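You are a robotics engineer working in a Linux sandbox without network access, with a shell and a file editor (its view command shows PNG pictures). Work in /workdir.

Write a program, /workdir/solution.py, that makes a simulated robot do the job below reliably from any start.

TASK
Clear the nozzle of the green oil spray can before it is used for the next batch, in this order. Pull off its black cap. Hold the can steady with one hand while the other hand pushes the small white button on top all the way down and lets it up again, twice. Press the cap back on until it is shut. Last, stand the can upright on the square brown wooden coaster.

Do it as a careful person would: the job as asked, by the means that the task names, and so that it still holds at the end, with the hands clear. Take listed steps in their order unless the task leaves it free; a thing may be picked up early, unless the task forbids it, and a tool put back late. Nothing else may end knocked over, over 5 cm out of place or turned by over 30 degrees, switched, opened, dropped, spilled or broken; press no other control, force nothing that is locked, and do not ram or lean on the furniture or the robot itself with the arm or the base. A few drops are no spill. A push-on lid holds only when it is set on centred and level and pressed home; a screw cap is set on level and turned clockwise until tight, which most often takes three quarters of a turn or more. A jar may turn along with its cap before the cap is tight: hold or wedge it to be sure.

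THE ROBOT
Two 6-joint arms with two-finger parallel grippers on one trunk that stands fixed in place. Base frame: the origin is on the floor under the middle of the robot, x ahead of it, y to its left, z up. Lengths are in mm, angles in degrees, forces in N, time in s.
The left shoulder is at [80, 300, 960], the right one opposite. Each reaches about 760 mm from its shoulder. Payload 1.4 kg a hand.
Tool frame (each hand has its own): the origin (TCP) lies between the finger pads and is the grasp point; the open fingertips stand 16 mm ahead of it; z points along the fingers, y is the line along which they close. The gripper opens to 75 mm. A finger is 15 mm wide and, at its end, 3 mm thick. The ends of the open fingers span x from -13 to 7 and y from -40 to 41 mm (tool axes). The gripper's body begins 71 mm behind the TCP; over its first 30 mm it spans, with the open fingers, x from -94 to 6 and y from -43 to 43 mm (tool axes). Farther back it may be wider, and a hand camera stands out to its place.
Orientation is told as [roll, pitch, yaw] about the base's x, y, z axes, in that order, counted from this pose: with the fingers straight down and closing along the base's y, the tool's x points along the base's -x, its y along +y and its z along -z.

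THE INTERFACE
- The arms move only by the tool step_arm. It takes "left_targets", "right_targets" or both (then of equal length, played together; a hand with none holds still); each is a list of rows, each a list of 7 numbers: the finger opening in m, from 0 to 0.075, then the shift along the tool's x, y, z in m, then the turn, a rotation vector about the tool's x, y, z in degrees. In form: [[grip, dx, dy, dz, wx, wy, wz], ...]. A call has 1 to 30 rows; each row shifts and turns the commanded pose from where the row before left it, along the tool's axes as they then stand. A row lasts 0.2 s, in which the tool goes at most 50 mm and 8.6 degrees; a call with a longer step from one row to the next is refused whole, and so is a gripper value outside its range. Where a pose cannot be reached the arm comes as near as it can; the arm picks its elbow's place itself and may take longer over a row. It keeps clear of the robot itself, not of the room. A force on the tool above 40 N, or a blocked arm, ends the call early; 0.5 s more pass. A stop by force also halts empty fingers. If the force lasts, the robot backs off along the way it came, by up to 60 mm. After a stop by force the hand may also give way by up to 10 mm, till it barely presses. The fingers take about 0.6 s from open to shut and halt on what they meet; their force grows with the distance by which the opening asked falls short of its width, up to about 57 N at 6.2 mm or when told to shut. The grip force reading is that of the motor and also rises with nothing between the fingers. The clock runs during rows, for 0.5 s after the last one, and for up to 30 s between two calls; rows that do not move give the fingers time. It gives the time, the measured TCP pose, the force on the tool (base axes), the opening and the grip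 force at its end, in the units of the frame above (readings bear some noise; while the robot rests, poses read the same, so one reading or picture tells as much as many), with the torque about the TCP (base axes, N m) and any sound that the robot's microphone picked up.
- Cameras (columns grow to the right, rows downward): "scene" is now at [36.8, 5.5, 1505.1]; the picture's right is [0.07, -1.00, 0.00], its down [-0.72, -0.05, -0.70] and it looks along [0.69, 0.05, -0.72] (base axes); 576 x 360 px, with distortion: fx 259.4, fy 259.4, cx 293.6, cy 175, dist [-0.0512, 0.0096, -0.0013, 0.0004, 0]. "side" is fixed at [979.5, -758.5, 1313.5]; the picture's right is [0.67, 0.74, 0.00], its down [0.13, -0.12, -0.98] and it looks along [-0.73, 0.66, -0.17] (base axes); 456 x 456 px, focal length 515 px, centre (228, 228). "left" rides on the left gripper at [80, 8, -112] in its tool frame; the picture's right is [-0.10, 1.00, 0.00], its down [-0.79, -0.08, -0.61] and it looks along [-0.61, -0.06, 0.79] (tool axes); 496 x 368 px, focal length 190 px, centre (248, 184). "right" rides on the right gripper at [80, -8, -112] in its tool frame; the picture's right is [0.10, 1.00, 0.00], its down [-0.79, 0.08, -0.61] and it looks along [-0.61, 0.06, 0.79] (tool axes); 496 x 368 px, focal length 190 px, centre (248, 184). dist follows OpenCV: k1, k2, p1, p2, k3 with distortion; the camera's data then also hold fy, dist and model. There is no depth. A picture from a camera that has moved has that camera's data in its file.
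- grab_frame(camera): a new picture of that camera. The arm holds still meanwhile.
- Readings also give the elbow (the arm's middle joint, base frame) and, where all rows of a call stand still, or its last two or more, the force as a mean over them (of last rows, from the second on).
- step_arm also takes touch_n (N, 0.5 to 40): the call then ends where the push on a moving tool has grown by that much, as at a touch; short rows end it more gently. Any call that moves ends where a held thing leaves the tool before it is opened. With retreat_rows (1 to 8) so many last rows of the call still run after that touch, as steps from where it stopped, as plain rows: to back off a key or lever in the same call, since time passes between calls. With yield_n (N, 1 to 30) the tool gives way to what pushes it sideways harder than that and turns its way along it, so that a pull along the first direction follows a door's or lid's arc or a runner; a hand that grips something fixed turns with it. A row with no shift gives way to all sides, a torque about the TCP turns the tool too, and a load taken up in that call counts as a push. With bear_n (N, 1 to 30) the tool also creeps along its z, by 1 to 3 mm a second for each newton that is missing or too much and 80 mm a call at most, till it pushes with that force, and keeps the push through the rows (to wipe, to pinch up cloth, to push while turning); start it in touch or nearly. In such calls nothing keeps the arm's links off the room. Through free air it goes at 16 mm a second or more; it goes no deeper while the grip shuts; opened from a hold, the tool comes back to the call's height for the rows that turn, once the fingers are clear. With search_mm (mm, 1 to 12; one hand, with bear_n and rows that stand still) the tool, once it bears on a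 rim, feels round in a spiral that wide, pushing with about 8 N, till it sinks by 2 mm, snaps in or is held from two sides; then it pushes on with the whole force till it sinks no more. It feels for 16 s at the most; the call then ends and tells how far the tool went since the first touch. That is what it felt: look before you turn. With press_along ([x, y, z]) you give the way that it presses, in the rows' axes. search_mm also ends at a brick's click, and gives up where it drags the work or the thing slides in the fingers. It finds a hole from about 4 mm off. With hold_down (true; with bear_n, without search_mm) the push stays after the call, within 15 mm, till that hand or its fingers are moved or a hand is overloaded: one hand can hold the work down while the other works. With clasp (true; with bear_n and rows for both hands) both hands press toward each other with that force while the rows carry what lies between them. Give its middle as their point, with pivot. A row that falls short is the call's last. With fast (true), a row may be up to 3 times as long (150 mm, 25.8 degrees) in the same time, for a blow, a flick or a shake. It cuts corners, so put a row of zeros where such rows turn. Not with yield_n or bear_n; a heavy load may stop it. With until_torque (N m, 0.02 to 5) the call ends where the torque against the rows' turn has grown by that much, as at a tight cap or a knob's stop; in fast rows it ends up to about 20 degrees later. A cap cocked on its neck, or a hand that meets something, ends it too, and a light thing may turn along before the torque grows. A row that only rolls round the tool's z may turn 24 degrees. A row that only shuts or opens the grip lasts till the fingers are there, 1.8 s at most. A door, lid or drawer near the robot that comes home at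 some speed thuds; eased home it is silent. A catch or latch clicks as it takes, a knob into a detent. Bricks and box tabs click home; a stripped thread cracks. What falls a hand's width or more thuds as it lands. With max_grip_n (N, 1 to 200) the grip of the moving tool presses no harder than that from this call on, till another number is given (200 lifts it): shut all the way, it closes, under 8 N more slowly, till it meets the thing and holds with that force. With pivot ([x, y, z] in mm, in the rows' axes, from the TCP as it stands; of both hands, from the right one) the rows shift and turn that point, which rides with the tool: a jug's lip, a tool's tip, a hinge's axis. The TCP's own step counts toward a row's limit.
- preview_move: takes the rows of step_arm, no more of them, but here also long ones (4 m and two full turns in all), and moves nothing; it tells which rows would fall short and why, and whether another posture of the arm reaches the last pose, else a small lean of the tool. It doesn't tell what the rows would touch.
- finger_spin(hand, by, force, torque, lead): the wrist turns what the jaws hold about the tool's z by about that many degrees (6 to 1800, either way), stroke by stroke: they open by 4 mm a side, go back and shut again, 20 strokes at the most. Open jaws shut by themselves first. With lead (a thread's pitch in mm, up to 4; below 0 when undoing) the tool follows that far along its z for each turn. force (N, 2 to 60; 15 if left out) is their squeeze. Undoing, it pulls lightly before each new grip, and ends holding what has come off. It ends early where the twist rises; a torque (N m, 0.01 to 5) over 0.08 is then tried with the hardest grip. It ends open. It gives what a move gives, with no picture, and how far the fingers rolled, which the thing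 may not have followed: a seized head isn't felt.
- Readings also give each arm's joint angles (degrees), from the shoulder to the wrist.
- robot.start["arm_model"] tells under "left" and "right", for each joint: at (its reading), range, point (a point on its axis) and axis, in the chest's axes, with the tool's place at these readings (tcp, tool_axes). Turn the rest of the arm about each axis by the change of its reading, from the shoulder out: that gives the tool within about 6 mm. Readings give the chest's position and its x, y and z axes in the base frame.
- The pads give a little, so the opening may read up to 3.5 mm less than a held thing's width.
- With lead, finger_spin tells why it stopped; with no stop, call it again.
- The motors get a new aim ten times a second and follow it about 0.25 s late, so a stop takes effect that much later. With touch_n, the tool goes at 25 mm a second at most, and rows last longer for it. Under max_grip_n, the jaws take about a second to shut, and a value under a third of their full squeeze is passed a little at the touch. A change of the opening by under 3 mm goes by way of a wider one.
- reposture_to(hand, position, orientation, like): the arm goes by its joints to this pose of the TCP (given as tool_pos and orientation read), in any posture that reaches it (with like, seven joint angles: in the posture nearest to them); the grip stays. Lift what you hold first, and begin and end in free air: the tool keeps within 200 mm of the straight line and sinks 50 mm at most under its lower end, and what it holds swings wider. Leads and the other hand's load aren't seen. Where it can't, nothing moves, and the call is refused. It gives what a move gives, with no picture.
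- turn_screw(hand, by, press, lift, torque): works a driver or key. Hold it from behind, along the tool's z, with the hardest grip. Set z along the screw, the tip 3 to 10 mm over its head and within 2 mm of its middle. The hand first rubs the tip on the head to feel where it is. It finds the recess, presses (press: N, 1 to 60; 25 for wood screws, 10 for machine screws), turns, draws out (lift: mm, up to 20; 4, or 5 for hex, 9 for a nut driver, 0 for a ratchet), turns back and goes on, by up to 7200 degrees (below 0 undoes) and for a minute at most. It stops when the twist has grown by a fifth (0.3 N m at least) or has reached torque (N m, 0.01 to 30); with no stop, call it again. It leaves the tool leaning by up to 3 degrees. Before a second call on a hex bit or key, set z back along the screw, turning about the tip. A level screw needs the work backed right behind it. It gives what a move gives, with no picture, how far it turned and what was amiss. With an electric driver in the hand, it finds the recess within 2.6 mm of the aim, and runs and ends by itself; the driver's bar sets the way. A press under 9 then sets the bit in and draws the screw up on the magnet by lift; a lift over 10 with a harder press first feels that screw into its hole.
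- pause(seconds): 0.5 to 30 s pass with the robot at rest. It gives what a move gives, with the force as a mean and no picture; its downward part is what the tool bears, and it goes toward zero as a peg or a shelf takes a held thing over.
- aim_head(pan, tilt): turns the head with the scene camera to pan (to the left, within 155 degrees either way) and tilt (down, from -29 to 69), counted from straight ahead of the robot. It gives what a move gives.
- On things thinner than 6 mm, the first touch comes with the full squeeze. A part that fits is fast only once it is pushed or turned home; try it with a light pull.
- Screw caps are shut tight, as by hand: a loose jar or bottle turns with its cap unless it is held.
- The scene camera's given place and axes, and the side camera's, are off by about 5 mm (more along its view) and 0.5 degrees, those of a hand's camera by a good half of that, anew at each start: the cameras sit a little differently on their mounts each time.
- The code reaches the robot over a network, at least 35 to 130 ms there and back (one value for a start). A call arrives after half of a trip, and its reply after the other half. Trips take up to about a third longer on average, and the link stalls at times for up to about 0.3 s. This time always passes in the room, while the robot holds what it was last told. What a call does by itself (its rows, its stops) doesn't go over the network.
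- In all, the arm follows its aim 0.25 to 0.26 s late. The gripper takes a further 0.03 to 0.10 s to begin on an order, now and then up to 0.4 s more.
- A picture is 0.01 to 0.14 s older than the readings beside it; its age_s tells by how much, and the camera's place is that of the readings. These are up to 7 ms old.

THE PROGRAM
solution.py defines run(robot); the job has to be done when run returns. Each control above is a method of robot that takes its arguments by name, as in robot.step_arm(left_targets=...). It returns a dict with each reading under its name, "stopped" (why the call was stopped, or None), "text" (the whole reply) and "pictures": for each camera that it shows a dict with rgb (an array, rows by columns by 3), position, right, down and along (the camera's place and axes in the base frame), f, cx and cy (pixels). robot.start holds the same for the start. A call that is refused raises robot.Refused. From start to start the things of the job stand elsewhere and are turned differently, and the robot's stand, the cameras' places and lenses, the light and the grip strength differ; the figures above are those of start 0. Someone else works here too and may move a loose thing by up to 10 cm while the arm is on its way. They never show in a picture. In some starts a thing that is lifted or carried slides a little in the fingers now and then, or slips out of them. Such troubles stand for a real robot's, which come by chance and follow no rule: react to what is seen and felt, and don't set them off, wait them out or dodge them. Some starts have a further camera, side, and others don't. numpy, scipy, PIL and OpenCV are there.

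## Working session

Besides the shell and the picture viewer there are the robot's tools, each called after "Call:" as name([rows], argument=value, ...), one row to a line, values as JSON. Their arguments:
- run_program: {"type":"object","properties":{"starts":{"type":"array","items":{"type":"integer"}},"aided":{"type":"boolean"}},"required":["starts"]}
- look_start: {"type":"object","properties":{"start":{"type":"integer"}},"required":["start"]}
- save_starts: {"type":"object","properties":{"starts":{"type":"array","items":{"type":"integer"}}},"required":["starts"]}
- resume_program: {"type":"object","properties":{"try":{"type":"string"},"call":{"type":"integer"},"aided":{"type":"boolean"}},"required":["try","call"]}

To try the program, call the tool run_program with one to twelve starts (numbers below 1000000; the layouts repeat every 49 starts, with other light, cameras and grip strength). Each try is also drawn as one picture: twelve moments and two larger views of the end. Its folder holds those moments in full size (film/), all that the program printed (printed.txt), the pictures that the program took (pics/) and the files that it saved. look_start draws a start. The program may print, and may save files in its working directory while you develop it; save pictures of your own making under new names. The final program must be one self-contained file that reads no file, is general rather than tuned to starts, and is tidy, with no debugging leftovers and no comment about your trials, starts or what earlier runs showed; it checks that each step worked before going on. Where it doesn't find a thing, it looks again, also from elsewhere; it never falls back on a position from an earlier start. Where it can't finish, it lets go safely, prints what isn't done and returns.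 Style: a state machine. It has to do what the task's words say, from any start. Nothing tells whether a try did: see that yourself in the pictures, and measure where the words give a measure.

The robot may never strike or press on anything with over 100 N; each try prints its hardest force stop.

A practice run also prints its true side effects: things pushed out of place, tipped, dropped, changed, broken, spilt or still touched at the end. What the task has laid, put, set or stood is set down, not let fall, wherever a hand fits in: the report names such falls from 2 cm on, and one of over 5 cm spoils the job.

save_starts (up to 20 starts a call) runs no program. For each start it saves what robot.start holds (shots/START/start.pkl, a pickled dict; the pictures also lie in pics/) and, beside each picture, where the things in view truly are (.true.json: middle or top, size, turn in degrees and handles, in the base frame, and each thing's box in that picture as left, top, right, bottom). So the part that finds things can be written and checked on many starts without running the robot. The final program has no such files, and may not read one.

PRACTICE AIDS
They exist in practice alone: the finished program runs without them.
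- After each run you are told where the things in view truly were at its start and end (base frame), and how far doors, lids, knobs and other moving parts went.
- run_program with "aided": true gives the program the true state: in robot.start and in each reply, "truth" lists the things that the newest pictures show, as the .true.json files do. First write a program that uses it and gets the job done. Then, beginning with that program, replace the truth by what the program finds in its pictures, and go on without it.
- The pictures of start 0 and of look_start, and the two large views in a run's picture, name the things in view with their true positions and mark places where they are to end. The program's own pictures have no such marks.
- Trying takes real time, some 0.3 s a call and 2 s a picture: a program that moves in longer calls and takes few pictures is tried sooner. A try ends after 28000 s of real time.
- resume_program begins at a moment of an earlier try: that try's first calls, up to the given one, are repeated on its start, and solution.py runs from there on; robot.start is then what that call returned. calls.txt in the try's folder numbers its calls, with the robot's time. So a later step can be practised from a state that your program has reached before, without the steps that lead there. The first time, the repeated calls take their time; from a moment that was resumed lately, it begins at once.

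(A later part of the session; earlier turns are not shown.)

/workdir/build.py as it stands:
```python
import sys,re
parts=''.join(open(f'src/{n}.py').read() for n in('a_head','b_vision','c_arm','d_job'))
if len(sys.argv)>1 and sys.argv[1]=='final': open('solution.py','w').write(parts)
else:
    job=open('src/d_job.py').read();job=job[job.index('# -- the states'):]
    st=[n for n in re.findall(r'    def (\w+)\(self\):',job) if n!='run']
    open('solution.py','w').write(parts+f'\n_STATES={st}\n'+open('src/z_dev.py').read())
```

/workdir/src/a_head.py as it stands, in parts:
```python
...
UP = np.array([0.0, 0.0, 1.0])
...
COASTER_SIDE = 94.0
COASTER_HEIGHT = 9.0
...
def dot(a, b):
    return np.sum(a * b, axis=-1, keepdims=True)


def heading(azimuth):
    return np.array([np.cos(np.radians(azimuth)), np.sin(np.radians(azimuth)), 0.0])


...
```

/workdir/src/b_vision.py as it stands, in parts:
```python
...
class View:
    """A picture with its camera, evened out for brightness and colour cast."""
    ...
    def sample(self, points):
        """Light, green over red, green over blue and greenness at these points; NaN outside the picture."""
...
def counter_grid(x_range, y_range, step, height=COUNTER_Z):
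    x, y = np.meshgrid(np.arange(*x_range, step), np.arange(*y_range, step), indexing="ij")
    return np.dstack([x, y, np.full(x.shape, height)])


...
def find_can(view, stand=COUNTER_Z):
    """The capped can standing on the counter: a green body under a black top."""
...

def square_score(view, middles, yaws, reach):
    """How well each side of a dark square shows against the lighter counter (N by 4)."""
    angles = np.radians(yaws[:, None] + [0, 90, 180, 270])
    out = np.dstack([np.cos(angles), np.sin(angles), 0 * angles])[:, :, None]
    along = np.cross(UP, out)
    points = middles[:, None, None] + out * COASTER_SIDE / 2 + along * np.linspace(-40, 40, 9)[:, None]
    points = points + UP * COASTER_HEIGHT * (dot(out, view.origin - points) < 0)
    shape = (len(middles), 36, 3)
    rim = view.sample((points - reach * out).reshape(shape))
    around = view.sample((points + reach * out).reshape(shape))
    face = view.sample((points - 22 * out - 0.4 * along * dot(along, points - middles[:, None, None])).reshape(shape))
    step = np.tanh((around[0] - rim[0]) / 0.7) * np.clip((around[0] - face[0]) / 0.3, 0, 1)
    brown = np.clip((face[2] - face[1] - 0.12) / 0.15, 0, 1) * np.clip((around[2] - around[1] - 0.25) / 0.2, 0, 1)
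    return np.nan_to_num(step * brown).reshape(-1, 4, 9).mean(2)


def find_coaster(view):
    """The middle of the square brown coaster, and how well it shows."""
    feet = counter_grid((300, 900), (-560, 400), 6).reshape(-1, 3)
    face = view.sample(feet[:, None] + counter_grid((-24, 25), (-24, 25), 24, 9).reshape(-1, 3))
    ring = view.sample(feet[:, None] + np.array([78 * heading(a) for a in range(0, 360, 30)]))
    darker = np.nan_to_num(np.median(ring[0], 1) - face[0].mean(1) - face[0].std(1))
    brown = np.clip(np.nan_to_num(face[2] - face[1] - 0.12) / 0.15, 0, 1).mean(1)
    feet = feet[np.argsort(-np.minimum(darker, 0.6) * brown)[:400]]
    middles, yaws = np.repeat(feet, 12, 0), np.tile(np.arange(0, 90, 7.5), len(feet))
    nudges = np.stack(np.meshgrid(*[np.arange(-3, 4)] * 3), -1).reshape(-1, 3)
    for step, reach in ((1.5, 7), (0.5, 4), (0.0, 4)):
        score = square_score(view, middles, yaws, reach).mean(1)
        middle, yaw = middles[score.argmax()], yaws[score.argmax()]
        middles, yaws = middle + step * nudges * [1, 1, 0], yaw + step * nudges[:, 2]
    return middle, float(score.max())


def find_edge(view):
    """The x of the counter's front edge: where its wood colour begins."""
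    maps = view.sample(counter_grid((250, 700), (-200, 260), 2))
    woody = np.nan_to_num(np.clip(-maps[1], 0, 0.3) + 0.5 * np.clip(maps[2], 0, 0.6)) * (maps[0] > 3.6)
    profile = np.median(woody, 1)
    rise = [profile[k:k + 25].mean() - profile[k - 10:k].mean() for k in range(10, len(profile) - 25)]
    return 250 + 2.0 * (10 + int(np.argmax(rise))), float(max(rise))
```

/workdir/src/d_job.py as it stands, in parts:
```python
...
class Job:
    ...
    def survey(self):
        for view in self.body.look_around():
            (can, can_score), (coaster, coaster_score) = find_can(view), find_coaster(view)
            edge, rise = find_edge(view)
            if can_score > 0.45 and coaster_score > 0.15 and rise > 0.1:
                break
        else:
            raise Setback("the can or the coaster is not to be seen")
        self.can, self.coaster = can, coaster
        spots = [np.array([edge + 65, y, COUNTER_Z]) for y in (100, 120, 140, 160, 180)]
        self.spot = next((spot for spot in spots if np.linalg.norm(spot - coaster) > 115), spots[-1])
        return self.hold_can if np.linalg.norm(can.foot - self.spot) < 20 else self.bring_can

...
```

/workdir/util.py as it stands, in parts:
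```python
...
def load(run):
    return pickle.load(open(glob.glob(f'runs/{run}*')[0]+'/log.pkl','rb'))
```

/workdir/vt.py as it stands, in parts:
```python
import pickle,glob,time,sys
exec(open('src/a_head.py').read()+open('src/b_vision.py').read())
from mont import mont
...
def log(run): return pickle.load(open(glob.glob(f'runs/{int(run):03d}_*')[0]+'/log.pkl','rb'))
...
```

View /workdir/v/a.png

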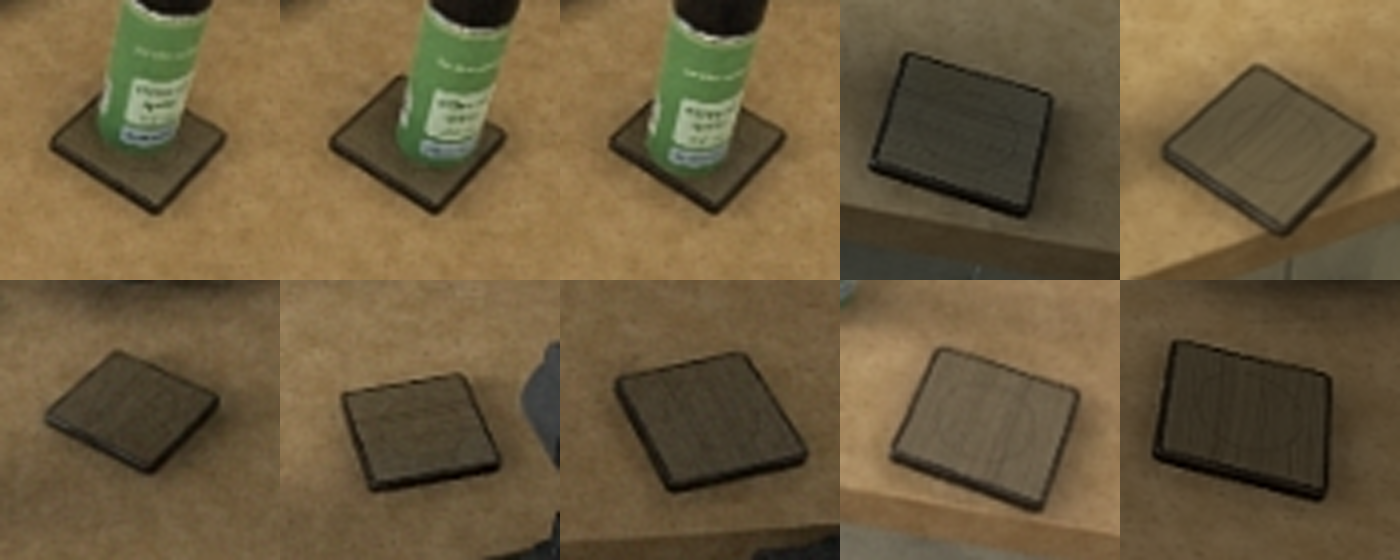

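```bash
cd /workdir; python - <<'E'
s=open('src/b_vision.py').read()
a=s.index('def square_score');b=s.index('def find_edge')
s=s[:a]+'''def square_score(view, middles, yaws, reach):
    """How well the dark rim of a dull brown square shows against the lighter wood of the counter."""
    angles = np.radians(yaws[:, None] + [0, 90, 180, 270])
    out = np.dstack([np.cos(angles), np.sin(angles), 0 * angles])[:, :, None]
    rim = middles[:, None, None] + out * COASTER_SIDE / 2 + np.cross(UP, out) * np.linspace(-38, 38, 9)[:, None]
    facing = dot(out, view.origin - rim) > 0
    top = rim + UP * COASTER_HEIGHT
    around = view.sample(np.where(facing, rim, top) + reach * out)
    line = view.sample(np.where(facing, (rim + top) / 2, top) - (reach - 3) * out)
    face = view.sample(top - (reach + 5) * out)
    step = np.tanh((around[0] - line[0]) / 0.6) * np.clip((around[0] - face[0]) / 0.15 + 0.3, 0, 1)
    valley = 0.6 + 0.4 * np.tanh((face[0] - line[0]) / 0.2)
    brown = np.clip((face[2] - face[1] - 0.05) / 0.1, 0, 1) * np.clip((around[2] - around[1] - 0.15) / 0.12, 0, 1)
    return np.nan_to_num(step * valley * brown * (1 - face[3])).mean((1, 2))


def find_coaster(view, can):
    """The middle of the square brown coaster, and how well it shows. The can may stand on it."""
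    feet = counter_grid((300, 900), (-560, 400), 6).reshape(-1, 3)
    face = view.sample(feet[:, None] + counter_grid((-24, 25), (-24, 25), 24, COASTER_HEIGHT).reshape(-1, 3))
    ring = view.sample(feet[:, None] + np.array([78 * heading(a) for a in range(0, 360, 30)]))
    darker = np.nan_to_num(np.median(ring[0], 1) - face[0].mean(1) - face[0].std(1))
    brown = np.clip(np.nan_to_num(face[2] - face[1] - 0.05) / 0.1, 0, 1).mean(1)
    feet = np.vstack([feet[np.argsort(-np.minimum(darker, 0.4) * brown)[:500]],
                      feet[np.linalg.norm((feet - can)[:, :2], axis=1) < 75]])
    middles, yaws = np.repeat(feet, 15, 0), np.tile(np.arange(0, 90, 6.0), len(feet))
    nudges = np.stack(np.meshgrid(*[np.arange(-2, 3)] * 3), -1).reshape(-1, 3)
    for step, reach, keep in ((2.0, 6, 20), (0.7, 4, 2), (0.0, 4, 1)):
        score = square_score(view, middles, yaws, reach)
        best = np.argsort(-score)[:keep]
        middles = (middles[best, None] + step * nudges * [1, 1, 0]).reshape(-1, 3)
        yaws = (yaws[best, None] + step * nudges[:, 2]).ravel()
    return middles[0], float(score.max())


'''+s[b:]
open('src/b_vision.py','w').write(s)
s=open('src/d_job.py').read()
s=s.replace('(can, can_score), (coaster, coaster_score) = find_can(view), find_coaster(view)','can, can_score = find_can(view)\n            coaster, coaster_score = find_coaster(view, can.foot)')
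open('src/d_job.py','w').write(s)
E
cat > t6.py <<'E'
exec(open('vt.py').read())
import json
for e in log(13):
    if e[0]=='scene':
        p=e[2][1];v=View(p);T=e[4];k=np.array(T['wooden coaster']['centre']);co,q=find_coaster(v,find_can(v)[0].foot);print(e[1],(co-k)[:2],round(q,2))
o=[]
for s in range(60):
    p=pickle.load(open(f'shots/{s}/start.pkl','rb'))['pictures']['scene'];v=View(p)
    T={t['name']:np.array(t['centre']) for t in json.load(open(f'shots/{s}/pics/000_scene.true.json'))['things']}
    can=find_can(v)[0].foot;co,q=find_coaster(v,can);o.append((round(np.linalg.norm((co-T['wooden coaster']-can+T['oil spray can'])[:2])),round(q,2)))
print(o)
E
python t6.py; python build.py
```

```text
4 [-0.7  4.7] 0.55
111 [-54. 450.] 0.13
145 [-0.7  4.7] 0.56
171 [1.3 4. ] 0.46
196 [0.3 3.3] 0.5
220 [-0.4  4.7] 0.39
222 [1.  2.7] 0.39
224 [-1.   7.3] 0.41
[(3, 0.58), (2, 0.51), (3, 0.58), (2, 0.54), (2, 0.54), (1, 0.57), (5, 0.43), (2, 0.4), (6, 0.37), (6, 0.49), (3, 0.45), (3, 0.7), (3, 0.54), (4, 0.55), (5, 0.29), (1, 0.55), (1, 0.57), (3, 0.63), (1, 0.72), (1, 0.67), (6, 0.51), (6, 0.58), (3, 0.57), (4, 0.56), (2, 0.58), (3, 0.71), (5, 0.49), (2, 0.71), (3, 0.64), (3, 0.65), (5, 0.55), (3, 0.43), (2, 0.46), (1, 0.5), (6, 0.62), (3, 0.46), (4, 0.61), (3, 0.77), (3, 0.48), (3, 0.64), (2, 0.49), (3, 0.62), (5, 0.6), (3, 0.53), (5, 0.57), (2, 0.47), (8, 0.58), (1, 0.58), (10, 0.58), (2, 0.5), (0, 0.6), (5, 0.64), (0, 0.55), (1, 0.54), (2, 0.64), (6, 0.5), (3, 0.66), (4, 0.54), (2, 0.48), (4, 0.37)]
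```

Call:
run_program(starts=[1,4,7,9,20,24,32,38,39,46,15,21], aided=true)

```text
start 1: the program ran to its end; ended at 130 s after 99 calls; force stops 0; side effects: oil spray is still touched; oil spray button is still touched; picture: runs/014_start1/film.png
truly, at the start (base frame, mm): oil spray can middle [548.0, 131.0, 1016.0], turned -132.0 degrees; wooden coaster middle [553.0, -94.0, 944.0], turned -90.0 degrees; spray can cap middle [548.0, 131.0, 1104.0], turned -132.0 degrees; right baking cupboard door middle [518.0, -346.0, 525.0], turned to 0.0 degrees (shut 0.0, open 108.0)
truly, at the end (base frame, mm): oil spray can middle [511.0, 100.0, 1016.0], turned -115.0 degrees; spray button middle [511.0, 99.0, 1101.0], slid to -0.0 (shut 0.0, open 3.0); wooden coaster middle [553.0, -94.0, 944.0], turned -90.0 degrees; spray can cap middle [500.0, 254.0, 971.0], turned -93.0 degrees; side plate middle [850.0, 75.0, 950.0], turned -90.0 degrees
truly, parts that move: right baking cupboard door turns from 0 (shut) to 108 (open) degrees: 0 at the start, 0 to 0 on the way, 0 at the end; spray button slides from 0 (shut) to 3 (open) mm: -0 at the start, -0 to -0 on the way, -0 at the end
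 ay can[548, 131, 1016]t0 an cap[548, 131, 1104]t0 oaster[553, -94, 944]t0
  #7 fit right [ 557.7  132.9 1026.2] d [ 13.2   0.9 -20.8] lean [-0.2  0.9] q 0.70
  #11 fit right [ 557.3  129.8 1029.9] d [-0.5 -3.1  3.7] lean [1.  2.4] q 0.70
  #14 fit right [ 556.7  127.7 1031.4] d [-0.5 -2.1  1.6] lean [1.2 2.8] q 0.59
  #19 fit right [ 558.  126. 1032.] d [ 1.2 -1.7  0.6] lean [1.2 2.9] q 0.57
  #22 fit right [ 558.8  125.3 1031.9] d [ 0.8 -0.7 -0.1] lean [1.4 3.1] q 0.61
#35 t=48 hold_can ay can[513, 99, 1016]t0 an cap[513, 99, 1104]t0 oaster[553, -94, 944]t0
  #38 fit right [ 520.4   94.4 1034.3] d [ 17.4  -5.6 -12.7] lean [1.8 0.3] q 0.70
  #43 fit right [ 519.4   92.8 1033.9] d [-0.9 -1.6 -0.4] lean [1.5 1.4] q 0.64
  #46 fit right [ 520.9   92.9 1034.6] d [1.4 0.  0.7] lean [1.5 2.6] q 0.53
#47 t=61 pull_cap ay can[511, 100, 1017]t1 an cap[509, 100, 1105]t1 oaster[553, -94, 944]t0
  #50 fit left [ 511.7   89.7 1100.3] d [ -9.1  -3.2 -16.7] lean [ 3.5 -4.5] q 0.67
  #56 fit left [ 514.4   96.5 1103.7] d [2.7 6.9 3.4] lean [ 2.9 -2.5] q 0.63
  #61 fit left [ 516.6   98.2 1104.8] d [2.2 1.6 1.1] lean [ 2.6 -1.9] q 0.63
  #65 fit left [ 517.8  100.2 1104.9] d [1.2 2.1 0.1] lean [ 2.6 -2.2] q 0.64
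  #67 fit left [ 517.5  100.1 1104.9] d [-0.2 -0.1  0.1] lean [ 2.6 -2.5] q 0.66
  #71 None ['heard: pop']
#73 t=92 park_cap ay can[510, 100, 1016]t1 an cap[512, 101, 1156]t1 oaster[553, -94, 944]t0
  #82 fit left [507.1 240.3 967.3] d [ -3.5  -8.6 -16.6] lean [ 4.2 -0.8] q 0.86
#85 t=110 press_button ay can[510, 100, 1016]t1 an cap[500, 254, 971]t0 oaster[553, -94, 944]t0
  #87 fit left [ 517.5   90.9 1099.4] d [ 0.1 -9.4 -2.5] lean [ 2.3 -1.8] q 0.61
  #90 fit left [ 523.5   88.7 1098.7] d [ 6.1 -2.2 -0.7] lean [ 2.9 -1.9] q 0.43
  #94 fit left [ 522.    98.  1099.9] d [-1.6  9.3  1.2] lean [ 3.2 -3.4] q 0.61
  #97 fit left [ 521.9  100.  1100.3] d [-0.1  2.   0.3] lean [ 3.  -3.2] q 0.60
  #99 stopped in row 16 (left hand): the arm was blocked; the commanded pose is now the measured one ['heard: click', 'stops so far: 1', 'stopped in row 16 (left hand): the arm was blocked; the commanded pose is now the measured one']
  SETBACK the left arm was stopped: stopped in row 16 (left hand): the arm was blocked; the commanded pose is now the measured one
Not done: the left arm was stopped: stopped in row 16 (left hand): the arm was blocked; the commanded pose is now the measured one
#99 t=130 end ay can[511, 100, 1016]t0 an cap[500, 254, 971]t0 oaster[553, -94, 944]t0

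start 4: the program ran to its end; ended at 82 s after 56 calls; force stops 0; side effects: oil spray is still touched; oil spray/cap is still touched; picture: runs/014_start4/film.png
truly, at the start (base frame, mm): oil spray can middle [535.0, 204.0, 1016.0], turned -109.0 degrees; wooden coaster middle [481.0, -41.0, 944.0], turned 40.0 degrees; spray can cap middle [535.0, 204.0, 1104.0], turned -109.0 degrees
truly, at the end (base frame, mm): oil spray can middle [414.0, 103.0, 1016.0], turned -91.0 degrees; wooden coaster middle [481.0, -41.0, 944.0], turned 40.0 degrees; spray can cap middle [414.0, 103.0, 1105.0], turned -91.0 degrees; side plate middle [750.0, 75.0, 950.0], turned -90.0 degrees
#0 t=0 get_ready 
#2 t=7 survey ay can[535, 204, 1016]t0 an cap[535, 204, 1104]t0 oaster[481, -41, 944]t0
#4 t=9 bring_can ay can[535, 204, 1016]t0 an cap[535, 204, 1104]t0 oaster[481, -41, 944]t0
  #6 fit right [ 539.3  213.4 1059.2] d [10.8  9.9 12.2] lean [-1.3 -2.5] q 0.77
  #11 fit right [ 537.9  207.3 1058.6] d [-1.4 -6.2 -0.6] lean [-0.4 -1.5] q 0.76
  #15 fit right [ 536.7  205.8 1058.1] d [-1.1 -1.4 -0.5] lean [-0.3 -1. ] q 0.67
#27 t=42 hold_can ay can[413, 102, 1016]t0 an cap[413, 102, 1104]t0 oaster[481, -41, 944]t0
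  #29 fit right [ 412.5  104.3 1054.6] d [5.5 4.3 7.6] lean [-0. -1.] q 0.77
  #32 fit right [ 411.5  103.4 1054.8] d [-1.  -0.9  0.3] lean [ 0.1 -0.8] q 0.70
  #34 fit right [ 412.1  102.3 1054.3] d [ 0.6 -1.2 -0.5] lean [ 0.1 -0.2] q 0.58
#35 t=52 pull_cap ay can[412, 102, 1016]t0 an cap[411, 102, 1105]t0 oaster[481, -41, 944]t0
  #37 fit left [ 416.1   89.5 1114.5] d [  4.  -12.8  -2.5] lean [ 1.3 -1.3] q 0.62
  #42 fit left [ 413.3   99.7 1115.3] d [-2.8 10.2  0.8] lean [ 1.  -0.2] q 0.64
  #45 fit left [ 414.1  101.5 1115.2] d [ 0.8  1.8 -0.1] lean [1.1 0.3] q 0.64
  #55 None ['heard: pop']
  SETBACK the cap did not come off
Not done: the cap did not come off
#56 t=82 end ay can[414, 103, 1016]t1 an cap[414, 103, 1105]t1 oaster[481, -41, 944]t0

start 7: the program ran to its end; ended at 251 s after 186 calls; force stops 0; side effects: none; picture: runs/014_start7/film.png
truly, at the start (base frame, mm): oil spray can middle [463.0, -118.0, 1016.0], turned 73.0 degrees; wooden coaster middle [423.0, -263.0, 944.0], turned 26.0 degrees; spray can cap middle [463.0, -118.0, 1104.0], turned 73.0 degrees
truly, at the end (base frame, mm): oil spray can middle [421.0, -265.0, 1025.0], turned 106.0 degrees; wooden coaster middle [423.0, -263.0, 944.0], turned 26.0 degrees; spray can cap middle [421.0, -265.0, 1113.0], turned 105.0 degrees
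truly, parts that move: top drawer slides from 0 (shut) to 615 (open) mm: 0 at the start, 0 to 0 on the way, 0 at the end; spray button slides from 0 (shut) to 3 (open) mm: -0 at the start, -0 to 3 on the way, -0 at the end
 #57 fit left [ 420.3   90.7 1124.1] d [-15.1 -20.    7.1] lean [-5.3 -3.3] q 0.64
  #62 fit left [ 418.    88.5 1129. ] d [-2.3 -2.3  4.9] lean [-5.1 -1.7] q 0.64
  #65 fit left [ 416.9   89.5 1129. ] d [-1.2  1.  -0. ] lean [-5.1 -0.8] q 0.60
  #69 None ['heard: pop']
#72 t=94 park_cap ay can[417, 98, 1016]t0 an cap[417, 98, 1149]t1 oaster[423, -263, 944]t0
  #84 fit left [421.8 245.4 995.6] d [11.2 -2.6 11.8] lean [-4.4 -2.1] q 0.81
#87 t=115 press_button ay can[417, 98, 1016]t0 an cap[416, 248, 971]t0 oaster[423, -263, 944]t0
  #89 fit left [ 418.6   89.  1126.5] d [ 1.4 -0.6  0.6] lean [-6.2 -1. ] q 0.58
  #92 fit left [ 414.5   90.8 1127.4] d [-4.1  1.9  0.9] lean [-5.3 -0.7] q 0.61
  #96 fit left [ 414.9   91.4 1128.5] d [0.5 0.6 1.1] lean [-5.9 -0.2] q 0.61
  #98 None ['heard: click']
  #105 None ['heard: click']
#110 t=154 fetch_cap ay can[416, 98, 1016]t0 an cap[416, 248, 971]t0 oaster[423, -263, 944]t0
  #113 fit left [424.9 243.4 991.7] d [12.8  0.4  7.7] lean [-4.3 -2.5] q 0.86
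  #119 fit left [419.4 243.  994.7] d [-5.5 -0.5  3.1] lean [-4.7 -2.5] q 0.83
  #122 fit left [417.4 244.2 995.6] d [-1.9  1.2  0.9] lean [-4.8 -1.3] q 0.82
#123 t=167 shut_cap ay can[416, 98, 1016]t0 an cap[417, 248, 971]t0 oaster[423, -263, 944]t0
  #127 fit left [ 377.6  168.8 1158.5] d [ 0.8  0.3 -0.3] lean [-5.3 -0.1] q 0.58
  #131 fit left [ 424.1   90.7 1085.2] d [ 4.6 -0.8  0.5] lean [-5.6 -0.1] q 0.46
  #136 fit left [ 424.6   90.3 1082.9] d [ 0.5 -0.4 -2.3] lean [-5.9  0.2] q 0.56
  #139 None ['heard: snap']
  #144 fit left [ 423.8   92.5 1083. ] d [-0.8  2.2  0.1] lean [-5.6 -2.1] q 0.63
#145 t=199 let_go ay can[415, 99, 1016]t0 an cap[415, 99, 1105]t0 oaster[423, -263, 944]t0
#149 t=207 inspect ay can[415, 99, 1016]t0 an cap[415, 99, 1104]t0 oaster[423, -263, 944]t0
#150 t=207 stand_can ay can[415, 99, 1016]t0 an cap[415, 99, 1104]t0 oaster[423, -263, 944]t0
  #153 fit right [ 459.   101.5 1051.7] d [48.5  7.   4.7] lean [1.  6.4] q 0.65
  #157 fit right [ 438.6   97.6 1049.6] d [-20.3  -3.9  -2.1] lean [-3.3  4.7] q 0.63
  #162 fit right [ 435.   100.1 1051.3] d [-3.6  2.5  1.7] lean [-2.8  4.7] q 0.57
  #167 fit right [ 436.5   99.4 1052.6] d [ 1.4 -0.7  1.3] lean [-3.9  3.7] q 0.60
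  #172 fit right [ 437.7   98.1 1051.3] d [ 1.2 -1.4 -1.3] lean [-3.   4.8] q 0.60
#185 t=251 inspect ay can[421, -265, 1025]t0 an cap[421, -265, 1113]t0 oaster[423, -263, 944]t0
Done.
#186 t=251 end ay can[421, -265, 1025]t0 an cap[421, -265, 1113]t0 oaster[423, -263, 944]t0

start 9: the program ran to its end; ended at 145 s after 106 calls; force stops 0; side effects: oil spray is still touched; oil spray button is still touched; picture: runs/014_start9/film.png
truly, at the start (base frame, mm): oil spray can middle [673.0, 70.0, 1016.0], turned -31.0 degrees; wooden coaster middle [546.0, -200.0, 944.0], turned 68.0 degrees; right baking cupboard door middle [518.0, -346.0, 525.0], turned to 0.0 degrees (shut 0.0, open 108.0)
truly, at the end (base frame, mm): oil spray can middle [515.0, 90.0, 1016.0], turned 8.0 degrees; spray button middle [515.0, 90.0, 1101.0], slid to -0.0 (shut 0.0, open 3.0); wooden coaster middle [546.0, -200.0, 944.0], turned 68.0 degrees; spray can cap middle [515.0, 250.0, 971.0], turned 29.0 degrees; side plate middle [850.0, 75.0, 950.0], turned -90.0 degrees
truly, parts that move: right baking cupboard door turns from 0 (shut) to 108 (open) degrees: 0 at the start, 0 to 0 on the way, 0 at the end; kitchen scale tare button slides from 0 (shut) to 2 (open) mm: -0 at the start, -0 to -0 on the way, -0 at the end; spray button slides from 0 (shut) to 3 (open) mm: -0 at the start, -0 to 3 on the way, -0 at the end
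#0 t=0 get_ready 
#4 t=11 survey ay can[673, 70, 1016]t0 an cap[673, 70, 1104]t0 oaster[546, -200, 944]t0
#6 t=12 bring_can ay can[673, 70, 1016]t0 an cap[673, 70, 1104]t0 oaster[546, -200, 944]t0
  #9 fit right [ 681.8   71.9 1044.6] d [12.8 -5.6 -2.4] lean [-1.   2.4] q 0.68
  #15 fit right [ 684.9   76.6 1049.5] d [3.1 4.6 4.9] lean [-2.9  1.2] q 0.65
  #18 fit right [ 681.1   75.7 1049.5] d [-3.8 -0.9  0. ] lean [-2.3  1.5] q 0.49
  #23 fit right [ 679.4   73.1 1047.8] d [-1.8 -2.6 -1.7] lean [-0.3  2.8] q 0.54
  #28 fit right [ 682.6   74.3 1050.1] d [3.2 1.2 2.3] lean [-2.4  1.8] q 0.56
#42 t=56 hold_can ay can[514, 88, 1016]t0 an cap[514, 88, 1104]t0 oaster[546, -200, 944]t0
  #45 fit right [ 526.7   96.3 1044.2] d [19.7 -3.7 -2.8] lean [-3.   0.5] q 0.71
  #50 fit right [ 522.7   97.7 1044.6] d [-4.1  1.4  0.4] lean [-2.8  0.9] q 0.58
  #53 fit right [ 521.7   97.3 1045.5] d [-1.  -0.5  0.8] lean [-2.7  1.8] q 0.52
#54 t=70 pull_cap ay can[516, 89, 1016]t1 an cap[517, 89, 1105]t1 oaster[546, -200, 944]t0
  #56 fit left [ 516.4   83.7 1113.2] d [ -5.3 -13.6  -3.8] lean [ 1.1 -3.1] q 0.69
  #62 fit left [ 514.9   86.8 1117.4] d [-1.5  3.2  4.2] lean [ 0.5 -1.5] q 0.68
  #67 fit left [ 514.1   87.3 1118.3] d [-0.8  0.5  0.9] lean [ 0.3 -1.1] q 0.68
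  #71 fit left [ 514.5   88.1 1118.3] d [0.4 0.8 0.1] lean [ 0.5 -1.2] q 0.67
  #76 None ['heard: pop']
#78 t=99 park_cap ay can[515, 90, 1016]t0 an cap[512, 89, 1165]t2 oaster[546, -200, 944]t0
  #88 fit left [518.2 247.8 982.7] d [ 5.5 -1.4 -1.3] lean [ 1.3 -1.9] q 0.85
#91 t=119 press_button ay can[515, 91, 1016]t0 an cap[515, 250, 971]t0 oaster[546, -200, 944]t0
  #93 fit left [ 515.2   85.8 1112.1] d [ 0.7 -2.4 -3.2] lean [-0.6 -0.6] q 0.59
  #97 fit left [ 513.    87.5 1114.4] d [-2.1  1.7  2.3] lean [-0.  -0.9] q 0.61
  #99 None ['heard: click']
  #106 stopped in row 16 (left hand): the arm was blocked; the commanded pose is now the measured one ['heard: click', 'stops so far: 1', 'stopped in row 16 (left hand): the arm was blocked; the commanded pose is now the measured one']
  SETBACK the left arm was stopped: stopped in row 16 (left hand): the arm was blocked; the commanded pose is now the measured one
Not done: the left arm was stopped: stopped in row 16 (left hand): the arm was blocked; the commanded pose is now the measured one
#106 t=145 end ay can[515, 90, 1016]t0 an cap[515, 250, 971]t0 oaster[546, -200, 944]t0

start 20: the program ran to its end; ended at 254 s after 172 calls; force stops 0; side effects: none; picture: runs/014_start20/film.png
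truly, at the start (base frame, mm): oil spray can middle [636.0, 211.0, 1016.0], turned 9.0 degrees; wooden coaster middle [535.0, -186.0, 944.0], turned 12.0 degrees; spray can cap middle [636.0, 211.0, 1104.0], turned 9.0 degrees; right baking cupboard door middle [518.0, -346.0, 525.0], turned to 0.0 degrees (shut 0.0, open 108.0)
truly, at the end (base frame, mm): oil spray can middle [537.0, -186.0, 1025.0], turned 10.0 degrees; wooden coaster middle [535.0, -186.0, 944.0], turned 11.0 degrees; spray can cap middle [537.0, -186.0, 1113.0], turned 9.0 degrees
truly, parts that move: right baking cupboard door turns from 0 (shut) to 108 (open) degrees: 0 at the start, 0 to 0 on the way, 0 at the end; spray button slides from 0 (shut) to 3 (open) mm: -0 at the start, -0 to 3 on the way, -0 at the end
l_cap ay can[514, 101, 1016]t0 an cap[514, 101, 1105]t0 oaster[535, -186, 944]t0
  #44 fit left [ 520.7   96.3 1112.4] d [ 2.4 -4.9 -4.6] lean [-1.6 -5.9] q 0.66
  #49 fit left [ 517.9   97.3 1117.3] d [-2.8  1.   4.9] lean [-2.4 -3.9] q 0.67
  #54 fit left [ 517.    97.5 1119.1] d [-0.9  0.3  1.8] lean [-2.7 -2.9] q 0.65
  #59 None ['heard: pop']
#61 t=93 park_cap ay can[514, 101, 1016]t0 an cap[511, 100, 1165]t2 oaster[535, -186, 944]t0
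  #71 fit left [512.3 245.5 981.7] d [ 9.5 -1.7 -2.2] lean [-2.4 -1.2] q 0.87
#74 t=114 press_button ay can[514, 101, 1016]t0 an cap[502, 246, 971]t0 oaster[535, -186, 944]t0
  #76 fit left [ 523.    96.4 1112.8] d [ 5.9 -1.2 -3.3] lean [-3.  -1.7] q 0.61
  #80 fit left [ 519.7   97.1 1115.9] d [-3.3  0.6  3.1] lean [-2.  -1.9] q 0.66
  #85 fit left [ 520.3   97.  1116. ] d [ 0.6 -0.   0.1] lean [-2.1 -1.6] q 0.65
  #87 None ['heard: click']
  #91 None ['heard: click']
#98 t=155 fetch_cap ay can[514, 101, 1016]t0 an cap[502, 246, 971]t0 oaster[535, -186, 944]t0
  #101 fit left [515.  241.8 977.7] d [19.3 -4.1 -6.3] lean [-0.3 -3.5] q 0.85
  #104 fit left [509.6 242.9 983.2] d [-5.4  1.1  5.5] lean [-0.5 -2.9] q 0.83
  #109 fit left [508.2 244.3 984.7] d [-1.4  1.4  1.5] lean [-1.1 -2. ] q 0.77
  #114 fit left [508.4 245.4 985.1] d [0.2 1.2 0.4] lean [-1.4 -1.2] q 0.82
#115 t=172 shut_cap ay can[514, 101, 1016]t0 an cap[503, 247, 972]t0 oaster[535, -186, 944]t0
  #119 fit left [ 485.2  174.8 1151.9] d [ 0.8 -0.1  0.9] lean [-1.4 -1.2] q 0.56
  #125 fit left [ 520.6  102.1 1072.4] d [-1.4  3.9  0.4] lean [-2.8 -2.3] q 0.58
  #128 fit left [ 520.8  103.4 1073. ] d [0.2 1.3 0.5] lean [-2.7 -2. ] q 0.63
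  #131 None ['heard: snap']
  #136 fit left [ 520.5  105.2 1069.7] d [-0.3  1.8 -3.2] lean [-2.8 -3.6] q 0.67
#137 t=205 let_go ay can[512, 102, 1016]t1 an cap[511, 102, 1105]t1 oaster[535, -186, 944]t0
#141 t=213 inspect ay can[513, 103, 1016]t0 an cap[513, 103, 1104]t0 oaster[535, -186, 944]t0
#142 t=213 stand_can ay can[513, 103, 1016]t0 an cap[513, 103, 1104]t0 oaster[535, -186, 944]t0
  #145 fit right [ 535.8  112.8 1048.1] d [32.3  8.8  1.1] lean [-4.2 -2.1] q 0.66
  #151 fit right [ 525.4  105.  1047. ] d [-10.5  -7.8  -1.1] lean [-0.6 -0.5] q 0.62
  #156 fit right [ 523.6  103.9 1046.5] d [-1.7 -1.2 -0.5] lean [ 0.2 -0.1] q 0.58
#171 t=254 inspect ay can[537, -186, 1025]t0 an cap[537, -186, 1113]t0 oaster[535, -186, 944]t0
Done.
#172 t=254 end ay can[537, -186, 1025]t0 an cap[537, -186, 1113]t0 oaster[535, -186, 944]t0

start 24: the program ran to its end; ended at 2 s after 1 calls; force stops 0; side effects: none; picture: runs/014_start24/film.png
truly, at the start (base frame, mm): oil spray can middle [609.0, 57.0, 1016.0], turned 15.0 degrees; wooden coaster middle [643.0, -84.0, 944.0], turned -179.0 degrees; spray can cap middle [609.0, 57.0, 1104.0], turned 15.0 degrees; right baking cupboard door middle [568.0, -396.0, 525.0], turned to 0.0 degrees (shut 0.0, open 108.0)
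truly, at the end (base frame, mm): oil spray can middle [609.0, 57.0, 1016.0], turned 15.0 degrees; wooden coaster middle [643.0, -84.0, 944.0], turned -179.0 degrees; spray can cap middle [609.0, 57.0, 1104.0], turned 15.0 degrees
truly, parts that move: right baking cupboard door turns from 0 (shut) to 108 (open) degrees: 0 at the start, 0 to 0 on the way, 0 at the end
#0 t=0 get_ready 
  #1 None ['right hand out of reach, approached as far as the arm can: row 5 (row 5: joint 4 at its end (1 is at the shoulder); short by 4.0 mm and 0.0 degrees)']
  SETBACK the right arm was stopped: out of reach
Not done: the right arm was stopped: out of reach
#1 t=2 end ay can[609, 57, 1016]t0 an cap[609, 57, 1104]t0 oaster[643, -84, 944]t0

start 32: the program ran to its end; ended at 90 s after 67 calls; force stops 0; side effects: oil spray is still touched; oil spray/cap is still touched; picture: runs/014_start32/film.png
truly, at the start (base frame, mm): oil spray can middle [550.0, -139.0, 1016.0], turned 25.0 degrees; wooden coaster middle [584.0, -301.0, 944.0], turned 78.0 degrees; spray can cap middle [550.0, -139.0, 1104.0], turned 25.0 degrees; right baking cupboard door middle [468.0, -446.0, 525.0], turned to 0.0 degrees (shut 0.0, open 108.0)
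truly, at the end (base frame, mm): oil spray can middle [458.0, 96.0, 1016.0], turned 66.0 degrees; wooden coaster middle [584.0, -301.0, 944.0], turned 78.0 degrees; spray can cap middle [458.0, 95.0, 1105.0], turned 66.0 degrees; side plate middle [800.0, -25.0, 950.0], turned -90.0 degrees; cooling rack middle [820.0, 300.0, 949.0], turned -90.0 degrees
truly, parts that move: right baking cupboard door turns from 0 (shut) to 108 (open) degrees: 0 at the start, 0 to 0 on the way, 0 at the end
#0 t=0 get_ready 
#4 t=10 survey ay can[550, -139, 1016]t0 an cap[550, -139, 1104]t0 oaster[584, -301, 944]t0
#6 t=12 bring_can ay can[550, -139, 1016]t0 an cap[550, -139, 1104]t0 oaster[584, -301, 944]t0
  #9 fit right [ 536.4 -139.3 1076.6] d [-19.1  -8.8  29.6] lean [-3.3 -2. ] q 0.64
  #13 fit right [ 543.1 -137.3 1081.9] d [6.6 2.  5.2] lean [-5.7 -3.6] q 0.65
  #18 fit right [ 538.3 -138.  1078. ] d [-4.8 -0.7 -3.9] lean [-4.7 -3. ] q 0.53
  #23 fit right [ 539.1 -137.5 1079.4] d [0.8 0.6 1.4] lean [-5. -3.] q 0.57
#35 t=48 hold_can ay can[460, 95, 1016]t0 an cap[460, 95, 1104]t0 oaster[584, -301, 944]t0
  #38 fit right [ 445.2   93.4 1073.5] d [-15.8  -6.6  26.5] lean [-2.4 -2.9] q 0.66
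  #42 fit right [ 442.5   94.9 1073.6] d [-2.7  1.5  0.2] lean [-2.2 -3. ] q 0.60
  #44 fit right [ 443.    95.6 1073.7] d [0.6 0.7 0. ] lean [-1.8 -2. ] q 0.53
#45 t=60 pull_cap ay can[460, 95, 1016]t0 an cap[460, 95, 1105]t0 oaster[584, -301, 944]t0
  #47 fit left [ 465.1   83.8 1105.6] d [ 22.  -11.8 -11.4] lean [ 3.  -3.1] q 0.64
  #51 fit left [ 463.9   90.6 1109.9] d [-1.1  6.8  4.2] lean [ 1.9 -1.6] q 0.63
  #56 fit left [ 464.5   91.  1110.6] d [0.6 0.4 0.8] lean [ 1.7 -0.7] q 0.67
  SETBACK the cap did not come off
Not done: the cap did not come off
#67 t=90 end ay can[458, 96, 1016]t0 an cap[458, 95, 1105]t1 oaster[584, -301, 944]t0

start 38: the program ran to its end; ended at 2 s after 1 calls; force stops 0; side effects: none; picture: runs/014_start38/film.png
truly, at the start (base frame, mm): oil spray can middle [604.0, 97.0, 1016.0], turned -136.0 degrees; wooden coaster middle [650.0, -102.0, 944.0], turned -149.0 degrees; spray can cap middle [604.0, 97.0, 1104.0], turned -136.0 degrees; right baking cupboard door middle [568.0, -396.0, 525.0], turned to 0.0 degrees (shut 0.0, open 108.0)
truly, at the end (base frame, mm): oil spray can middle [604.0, 97.0, 1016.0], turned -136.0 degrees; wooden coaster middle [650.0, -102.0, 944.0], turned -149.0 degrees; spray can cap middle [604.0, 97.0, 1104.0], turned -136.0 degrees
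truly, parts that move: right baking cupboard door turns from 0 (shut) to 108 (open) degrees: 0 at the start, 0 to 0 on the way, 0 at the end
#0 t=0 get_ready 
  #1 None ['right hand out of reach, approached as far as the arm can: row 5 (row 5: joint 4 at its end (1 is at the shoulder); short by 9.0 mm and 0.0 degrees)']
  SETBACK the right arm was stopped: out of reach
Not done: the right arm was stopped: out of reach
#1 t=2 end ay can[604, 97, 1016]t0 an cap[604, 97, 1104]t0 oaster[650, -102, 944]t0

start 39: the program ran to its end; ended at 88 s after 63 calls; force stops 0; side effects: oil spray is still touched; oil spray/cap is still touched; picture: runs/014_start39/film.png
truly, at the start (base frame, mm): oil spray can middle [618.0, 242.0, 1016.0], turned -138.0 degrees; wooden coaster middle [646.0, -144.0, 944.0], turned 48.0 degrees; spray can cap middle [618.0, 242.0, 1104.0], turned -138.0 degrees; right baking cupboard door middle [518.0, -246.0, 525.0], turned to 0.0 degrees (shut 0.0, open 108.0); left baking cupboard door middle [518.0, 182.0, 525.0], turned to 0.0 degrees (shut 0.0, open 108.0)
truly, at the end (base frame, mm): oil spray can middle [509.0, 113.0, 1016.0], turned -138.0 degrees; wooden coaster middle [646.0, -144.0, 944.0], turned 48.0 degrees; spray can cap middle [509.0, 113.0, 1105.0], turned -138.0 degrees; side plate middle [850.0, 175.0, 950.0], turned -90.0 degrees; stoneware mixing bowl middle [885.0, -85.0, 1002.0], turned -90.0 degrees
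truly, parts that move: right baking cupboard door turns from 0 (shut) to 108 (open) degrees: 0 at the start, 0 to 0 on the way, 0 at the end; left baking cupboard door turns from 0 (shut) to 108 (open) degrees: 0 at the start, 0 to 0 on the way, 0 at the end
#0 t=0 get_ready 
#4 t=11 survey ay can[618, 242, 1016]t0 an cap[618, 242, 1104]t0 oaster[646, -144, 944]t0
#6 t=12 bring_can ay can[618, 242, 1016]t0 an cap[618, 242, 1104]t0 oaster[646, -144, 944]t0
  #9 fit left [ 611.5  242.9 1062.1] d [-8.5  9.9 15.1] lean [-0.8  1.5] q 0.66
  #12 fit left [ 611.6  243.6 1061.5] d [ 0.   0.7 -0.6] lean [-0.9  1.6] q 0.66
  #16 fit left [ 612.4  243.5 1061.3] d [ 0.9 -0.2 -0.1] lean [0.1 0.8] q 0.61
#29 t=44 hold_can ay can[507, 111, 1016]t0 an cap[507, 111, 1104]t0 oaster[646, -144, 944]t0
  #32 fit right [ 522.2  121.1 1032.3] d [ 15.2  21.1 -14.7] lean [6.4 1.5] q 0.77
  #38 fit right [ 522.6  120.6 1036.4] d [ 0.4 -0.5  4.1] lean [5.6 2.3] q 0.61
  #41 fit right [ 521.1  120.2 1036.4] d [-1.5 -0.4  0. ] lean [5.6 3.2] q 0.57
#42 t=61 pull_cap ay can[509, 111, 1016]t0 an cap[510, 112, 1105]t0 oaster[646, -144, 944]t0
  #45 fit left [ 512.6  103.8 1127. ] d [ -8.5 -16.4  10. ] lean [-0.7  2. ] q 0.62
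  #48 fit left [ 508.2  110.9 1128.5] d [-4.4  7.1  1.5] lean [-0.2  1.2] q 0.65
  #53 fit left [ 508.3  112.4 1128.9] d [0.1 1.5 0.4] lean [-0.1  1.3] q 0.66
  #56 fit left [ 508.7  113.9 1129. ] d [0.4 1.5 0.2] lean [-0.2  1.3] q 0.65
  #63 stopped in row 2 (left hand): the arm was blocked; the commanded pose is now the measured one ['stops so far: 1', 'stopped in row 2 (left hand): the arm was blocked; the commanded pose is now the measured one']
  SETBACK the left arm was stopped: stopped in row 2 (left hand): the arm was blocked; the commanded pose is now the measured one
Not done: the left arm was stopped: stopped in row 2 (left hand): the arm was blocked; the commanded pose is now the measured one
#63 t=88 end ay can[509, 113, 1016]t0 an cap[509, 113, 1105]t0 oaster[646, -144, 944]t0

start 46: the program ran to its end; ended at 75 s after 54 calls; force stops 0; side effects: oil spray is still touched; oil spray/cap is still touched; picture: runs/014_start46/film.png
truly, at the start (base frame, mm): oil spray can middle [430.0, 125.0, 1016.0], turned -18.0 degrees; wooden coaster middle [404.0, -216.0, 944.0], turned -180.0 degrees; spray can cap middle [430.0, 125.0, 1104.0], turned -18.0 degrees
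truly, at the end (base frame, mm): oil spray can middle [417.0, 110.0, 1016.0], turned 0.0 degrees; wooden coaster middle [404.0, -216.0, 944.0], turned -180.0 degrees; spray can cap middle [418.0, 109.0, 1106.0], turned 0.0 degrees; side plate middle [750.0, 25.0, 950.0], turned -90.0 degrees; cooling rack middle [770.0, 350.0, 949.0], turned -90.0 degrees
#0 t=0 get_ready 
#2 t=7 survey ay can[430, 125, 1016]t0 an cap[430, 125, 1104]t0 oaster[404, -216, 944]t0
#4 t=8 bring_can ay can[430, 125, 1016]t0 an cap[430, 125, 1104]t0 oaster[404, -216, 944]t0
  #7 fit right [ 438.5  130.1 1047.4] d [18.  13.1  0.4] lean [-0.9 -0.7] q 0.75
  #13 fit right [ 434.8  128.  1047.7] d [-3.7 -2.1  0.3] lean [-0.5 -0.1] q 0.66
  #15 fit right [ 433.2  128.  1047.7] d [-1.6 -0.1  0. ] lean [-0.   0.8] q 0.58
#28 t=40 hold_can ay can[414, 109, 1016]t0 an cap[414, 109, 1104]t0 oaster[404, -216, 944]t0
  #32 fit right [ 422.7  113.9 1044.7] d [17.7 13.9 -2.3] lean [-0.8  0.4] q 0.71
  #37 fit right [ 418.5  113.7 1044.6] d [-4.2 -0.2 -0.1] lean [-0.7  0.6] q 0.60
  #39 fit right [ 417.6  115.1 1046.1] d [-0.9  1.4  1.5] lean [-0.5  1.5] q 0.51
#40 t=53 pull_cap ay can[416, 109, 1016]t0 an cap[416, 109, 1105]t0 oaster[404, -216, 944]t0
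  #42 fit left [ 417.   117.9 1103.9] d [ -0.7   2.8 -13.1] lean [ 4.5 -0.1] q 0.61
  #46 fit left [ 420.   116.2 1104.3] d [ 3.1 -1.6  0.3] lean [ 5.  -1.2] q 0.68
  #48 fit left [ 419.8  115.5 1105.6] d [-0.3 -0.7  1.3] lean [ 4.8 -1.6] q 0.69
  #50 None ['heard: pop']
  SETBACK the cap did not come off
Not done: the cap did not come off
#54 t=75 end ay can[417, 110, 1016]t0 an cap[418, 109, 1106]t0 oaster[404, -216, 944]t0

start 15: the program ran to its end; ended at 38 s after 26 calls; force stops 0; side effects: oil spray/cap is still touched; picture: runs/014_start15/film.png
truly, at the start (base frame, mm): oil spray can middle [518.0, 116.0, 1016.0], turned 172.0 degrees; wooden coaster middle [484.0, -122.0, 944.0], turned -9.0 degrees; spray can cap middle [518.0, 116.0, 1104.0], turned 172.0 degrees; right baking cupboard door middle [468.0, -446.0, 525.0], turned to 0.0 degrees (shut 0.0, open 108.0)
truly, at the end (base frame, mm): oil spray can middle [466.0, 88.0, 1018.0], turned -174.0 degrees; wooden coaster middle [484.0, -122.0, 944.0], turned -9.0 degrees; spray can cap middle [457.0, 86.0, 1106.0], turned -174.0 degrees; side plate middle [800.0, -25.0, 950.0], turned -90.0 degrees; cooling rack middle [820.0, 300.0, 949.0], turned -90.0 degrees
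truly, parts that move: right baking cupboard door turns from 0 (shut) to 108 (open) degrees: 0 at the start, 0 to 0 on the way, 0 at the end
#0 t=0 get_ready 
#4 t=11 survey ay can[518, 116, 1016]t0 an cap[518, 116, 1104]t0 oaster[484, -122, 944]t0
#6 t=12 bring_can ay can[518, 116, 1016]t0 an cap[518, 116, 1104]t0 oaster[484, -122, 944]t0
  #9 fit right [ 536.5  126.  1024.3] d [ 12.   -0.5 -22.7] lean [ 4.7 -2.6] q 0.73
  #13 fit right [ 536.4  116.8 1026.7] d [-0.1 -9.2  2.4] lean [5.7 1.4] q 0.65
  #17 fit right [ 534.8  115.6 1028.4] d [-1.7 -1.3  1.7] lean [6.1 2.6] q 0.59
  #22 fit right [ 533.6  114.8 1028.9] d [-1.2 -0.8  0.4] lean [6.7 3.4] q 0.63
  SETBACK the right hand is held up
Not done: the right hand is held up
#26 t=38 end ay can[466, 88, 1018]t6 an cap[457, 86, 1106]t6 oaster[484, -122, 944]t0

start 21: the program ran to its end; ended at 90 s after 67 calls; force stops 0; side effects: oil spray is still touched; oil spray/cap is still touched; picture: runs/014_start21/film.png
truly, at the start (base frame, mm): oil spray can middle [615.0, 145.0, 1016.0], turned 96.0 degrees; wooden coaster middle [631.0, -333.0, 944.0], turned 73.0 degrees; spray can cap middle [615.0, 145.0, 1104.0], turned 96.0 degrees; right baking cupboard door middle [518.0, -446.0, 525.0], turned to 0.0 degrees (shut 0.0, open 108.0)
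truly, at the end (base frame, mm): oil spray can middle [514.0, 99.0, 1025.0], turned 117.0 degrees; wooden coaster middle [631.0, -333.0, 944.0], turned 73.0 degrees; spray can cap middle [512.0, 97.0, 1114.0], turned 117.0 degrees; side plate middle [850.0, -25.0, 950.0], turned -90.0 degrees; cooling rack middle [870.0, 300.0, 949.0], turned -90.0 degrees
truly, parts that move: right baking cupboard door turns from 0 (shut) to 108 (open) degrees: 0 at the start, 0 to 0 on the way, 0 at the end
#0 t=0 get_ready 
#4 t=11 survey ay can[615, 145, 1016]t0 an cap[615, 145, 1104]t0 oaster[631, -333, 944]t0
#6 t=12 bring_can ay can[615, 145, 1016]t0 an cap[615, 145, 1104]t0 oaster[631, -333, 944]t0
  #9 fit right [ 624.4  161.1 1059.4] d [14.9 13.6 12.4] lean [-0.6 -5.2] q 0.74
  #14 fit right [ 620.1  152.1 1058.5] d [-4.2 -9.  -0.9] lean [-0.4 -4.1] q 0.67
  #17 fit right [ 616.9  147.9 1054.3] d [-3.2 -4.2 -4.2] lean [ 0.8 -0.4] q 0.57
  #22 fit right [ 617.2  147.8 1054.6] d [ 0.3 -0.1  0.3] lean [ 0.5 -1.1] q 0.57
  #25 fit right [ 616.4  146.4 1053.2] d [-0.8 -1.4 -1.4] lean [1.5 0.3] q 0.58
#39 t=55 hold_can ay can[508, 97, 1016]t0 an cap[508, 97, 1104]t0 oaster[631, -333, 944]t0
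  #42 fit right [ 508.8   97.2 1049.4] d [ 5.8 -2.8  2.4] lean [1.1 0. ] q 0.70
  #45 fit right [ 506.8   99.2 1051.4] d [-2.  2.  2.] lean [0.9 0.4] q 0.67
  #47 fit right [ 507.1   99.  1050.3] d [ 0.3 -0.2 -1. ] lean [0.8 1.1] q 0.61
#48 t=65 pull_cap ay can[509, 97, 1016]t0 an cap[510, 97, 1105]t0 oaster[631, -333, 944]t0
  #50 fit left [ 513.3   87.4 1111.4] d [  6.2 -11.6  -5.6] lean [-0.4 -4.6] q 0.63
  #55 fit left [ 512.9   89.6 1113.8] d [-0.4  2.2  2.4] lean [-0.7 -3.2] q 0.63
  #58 fit left [ 512.5   89.9 1114.6] d [-0.5  0.3  0.8] lean [-0.8 -2.9] q 0.63
  #67 stopped in row 3 (left hand): the arm was blocked; the commanded pose is now the measured one ['stops so far: 1', 'stopped in row 3 (left hand): the arm was blocked; the commanded pose is now the measured one']
  SETBACK the left arm was stopped: stopped in row 3 (left hand): the arm was blocked; the commanded pose is now the measured one
Not done: the left arm was stopped: stopped in row 3 (left hand): the arm was blocked; the commanded pose is now the measured one
#67 t=90 end ay can[514, 99, 1025]t2 an cap[512, 97, 1114]t2 oaster[631, -333, 944]t0
```

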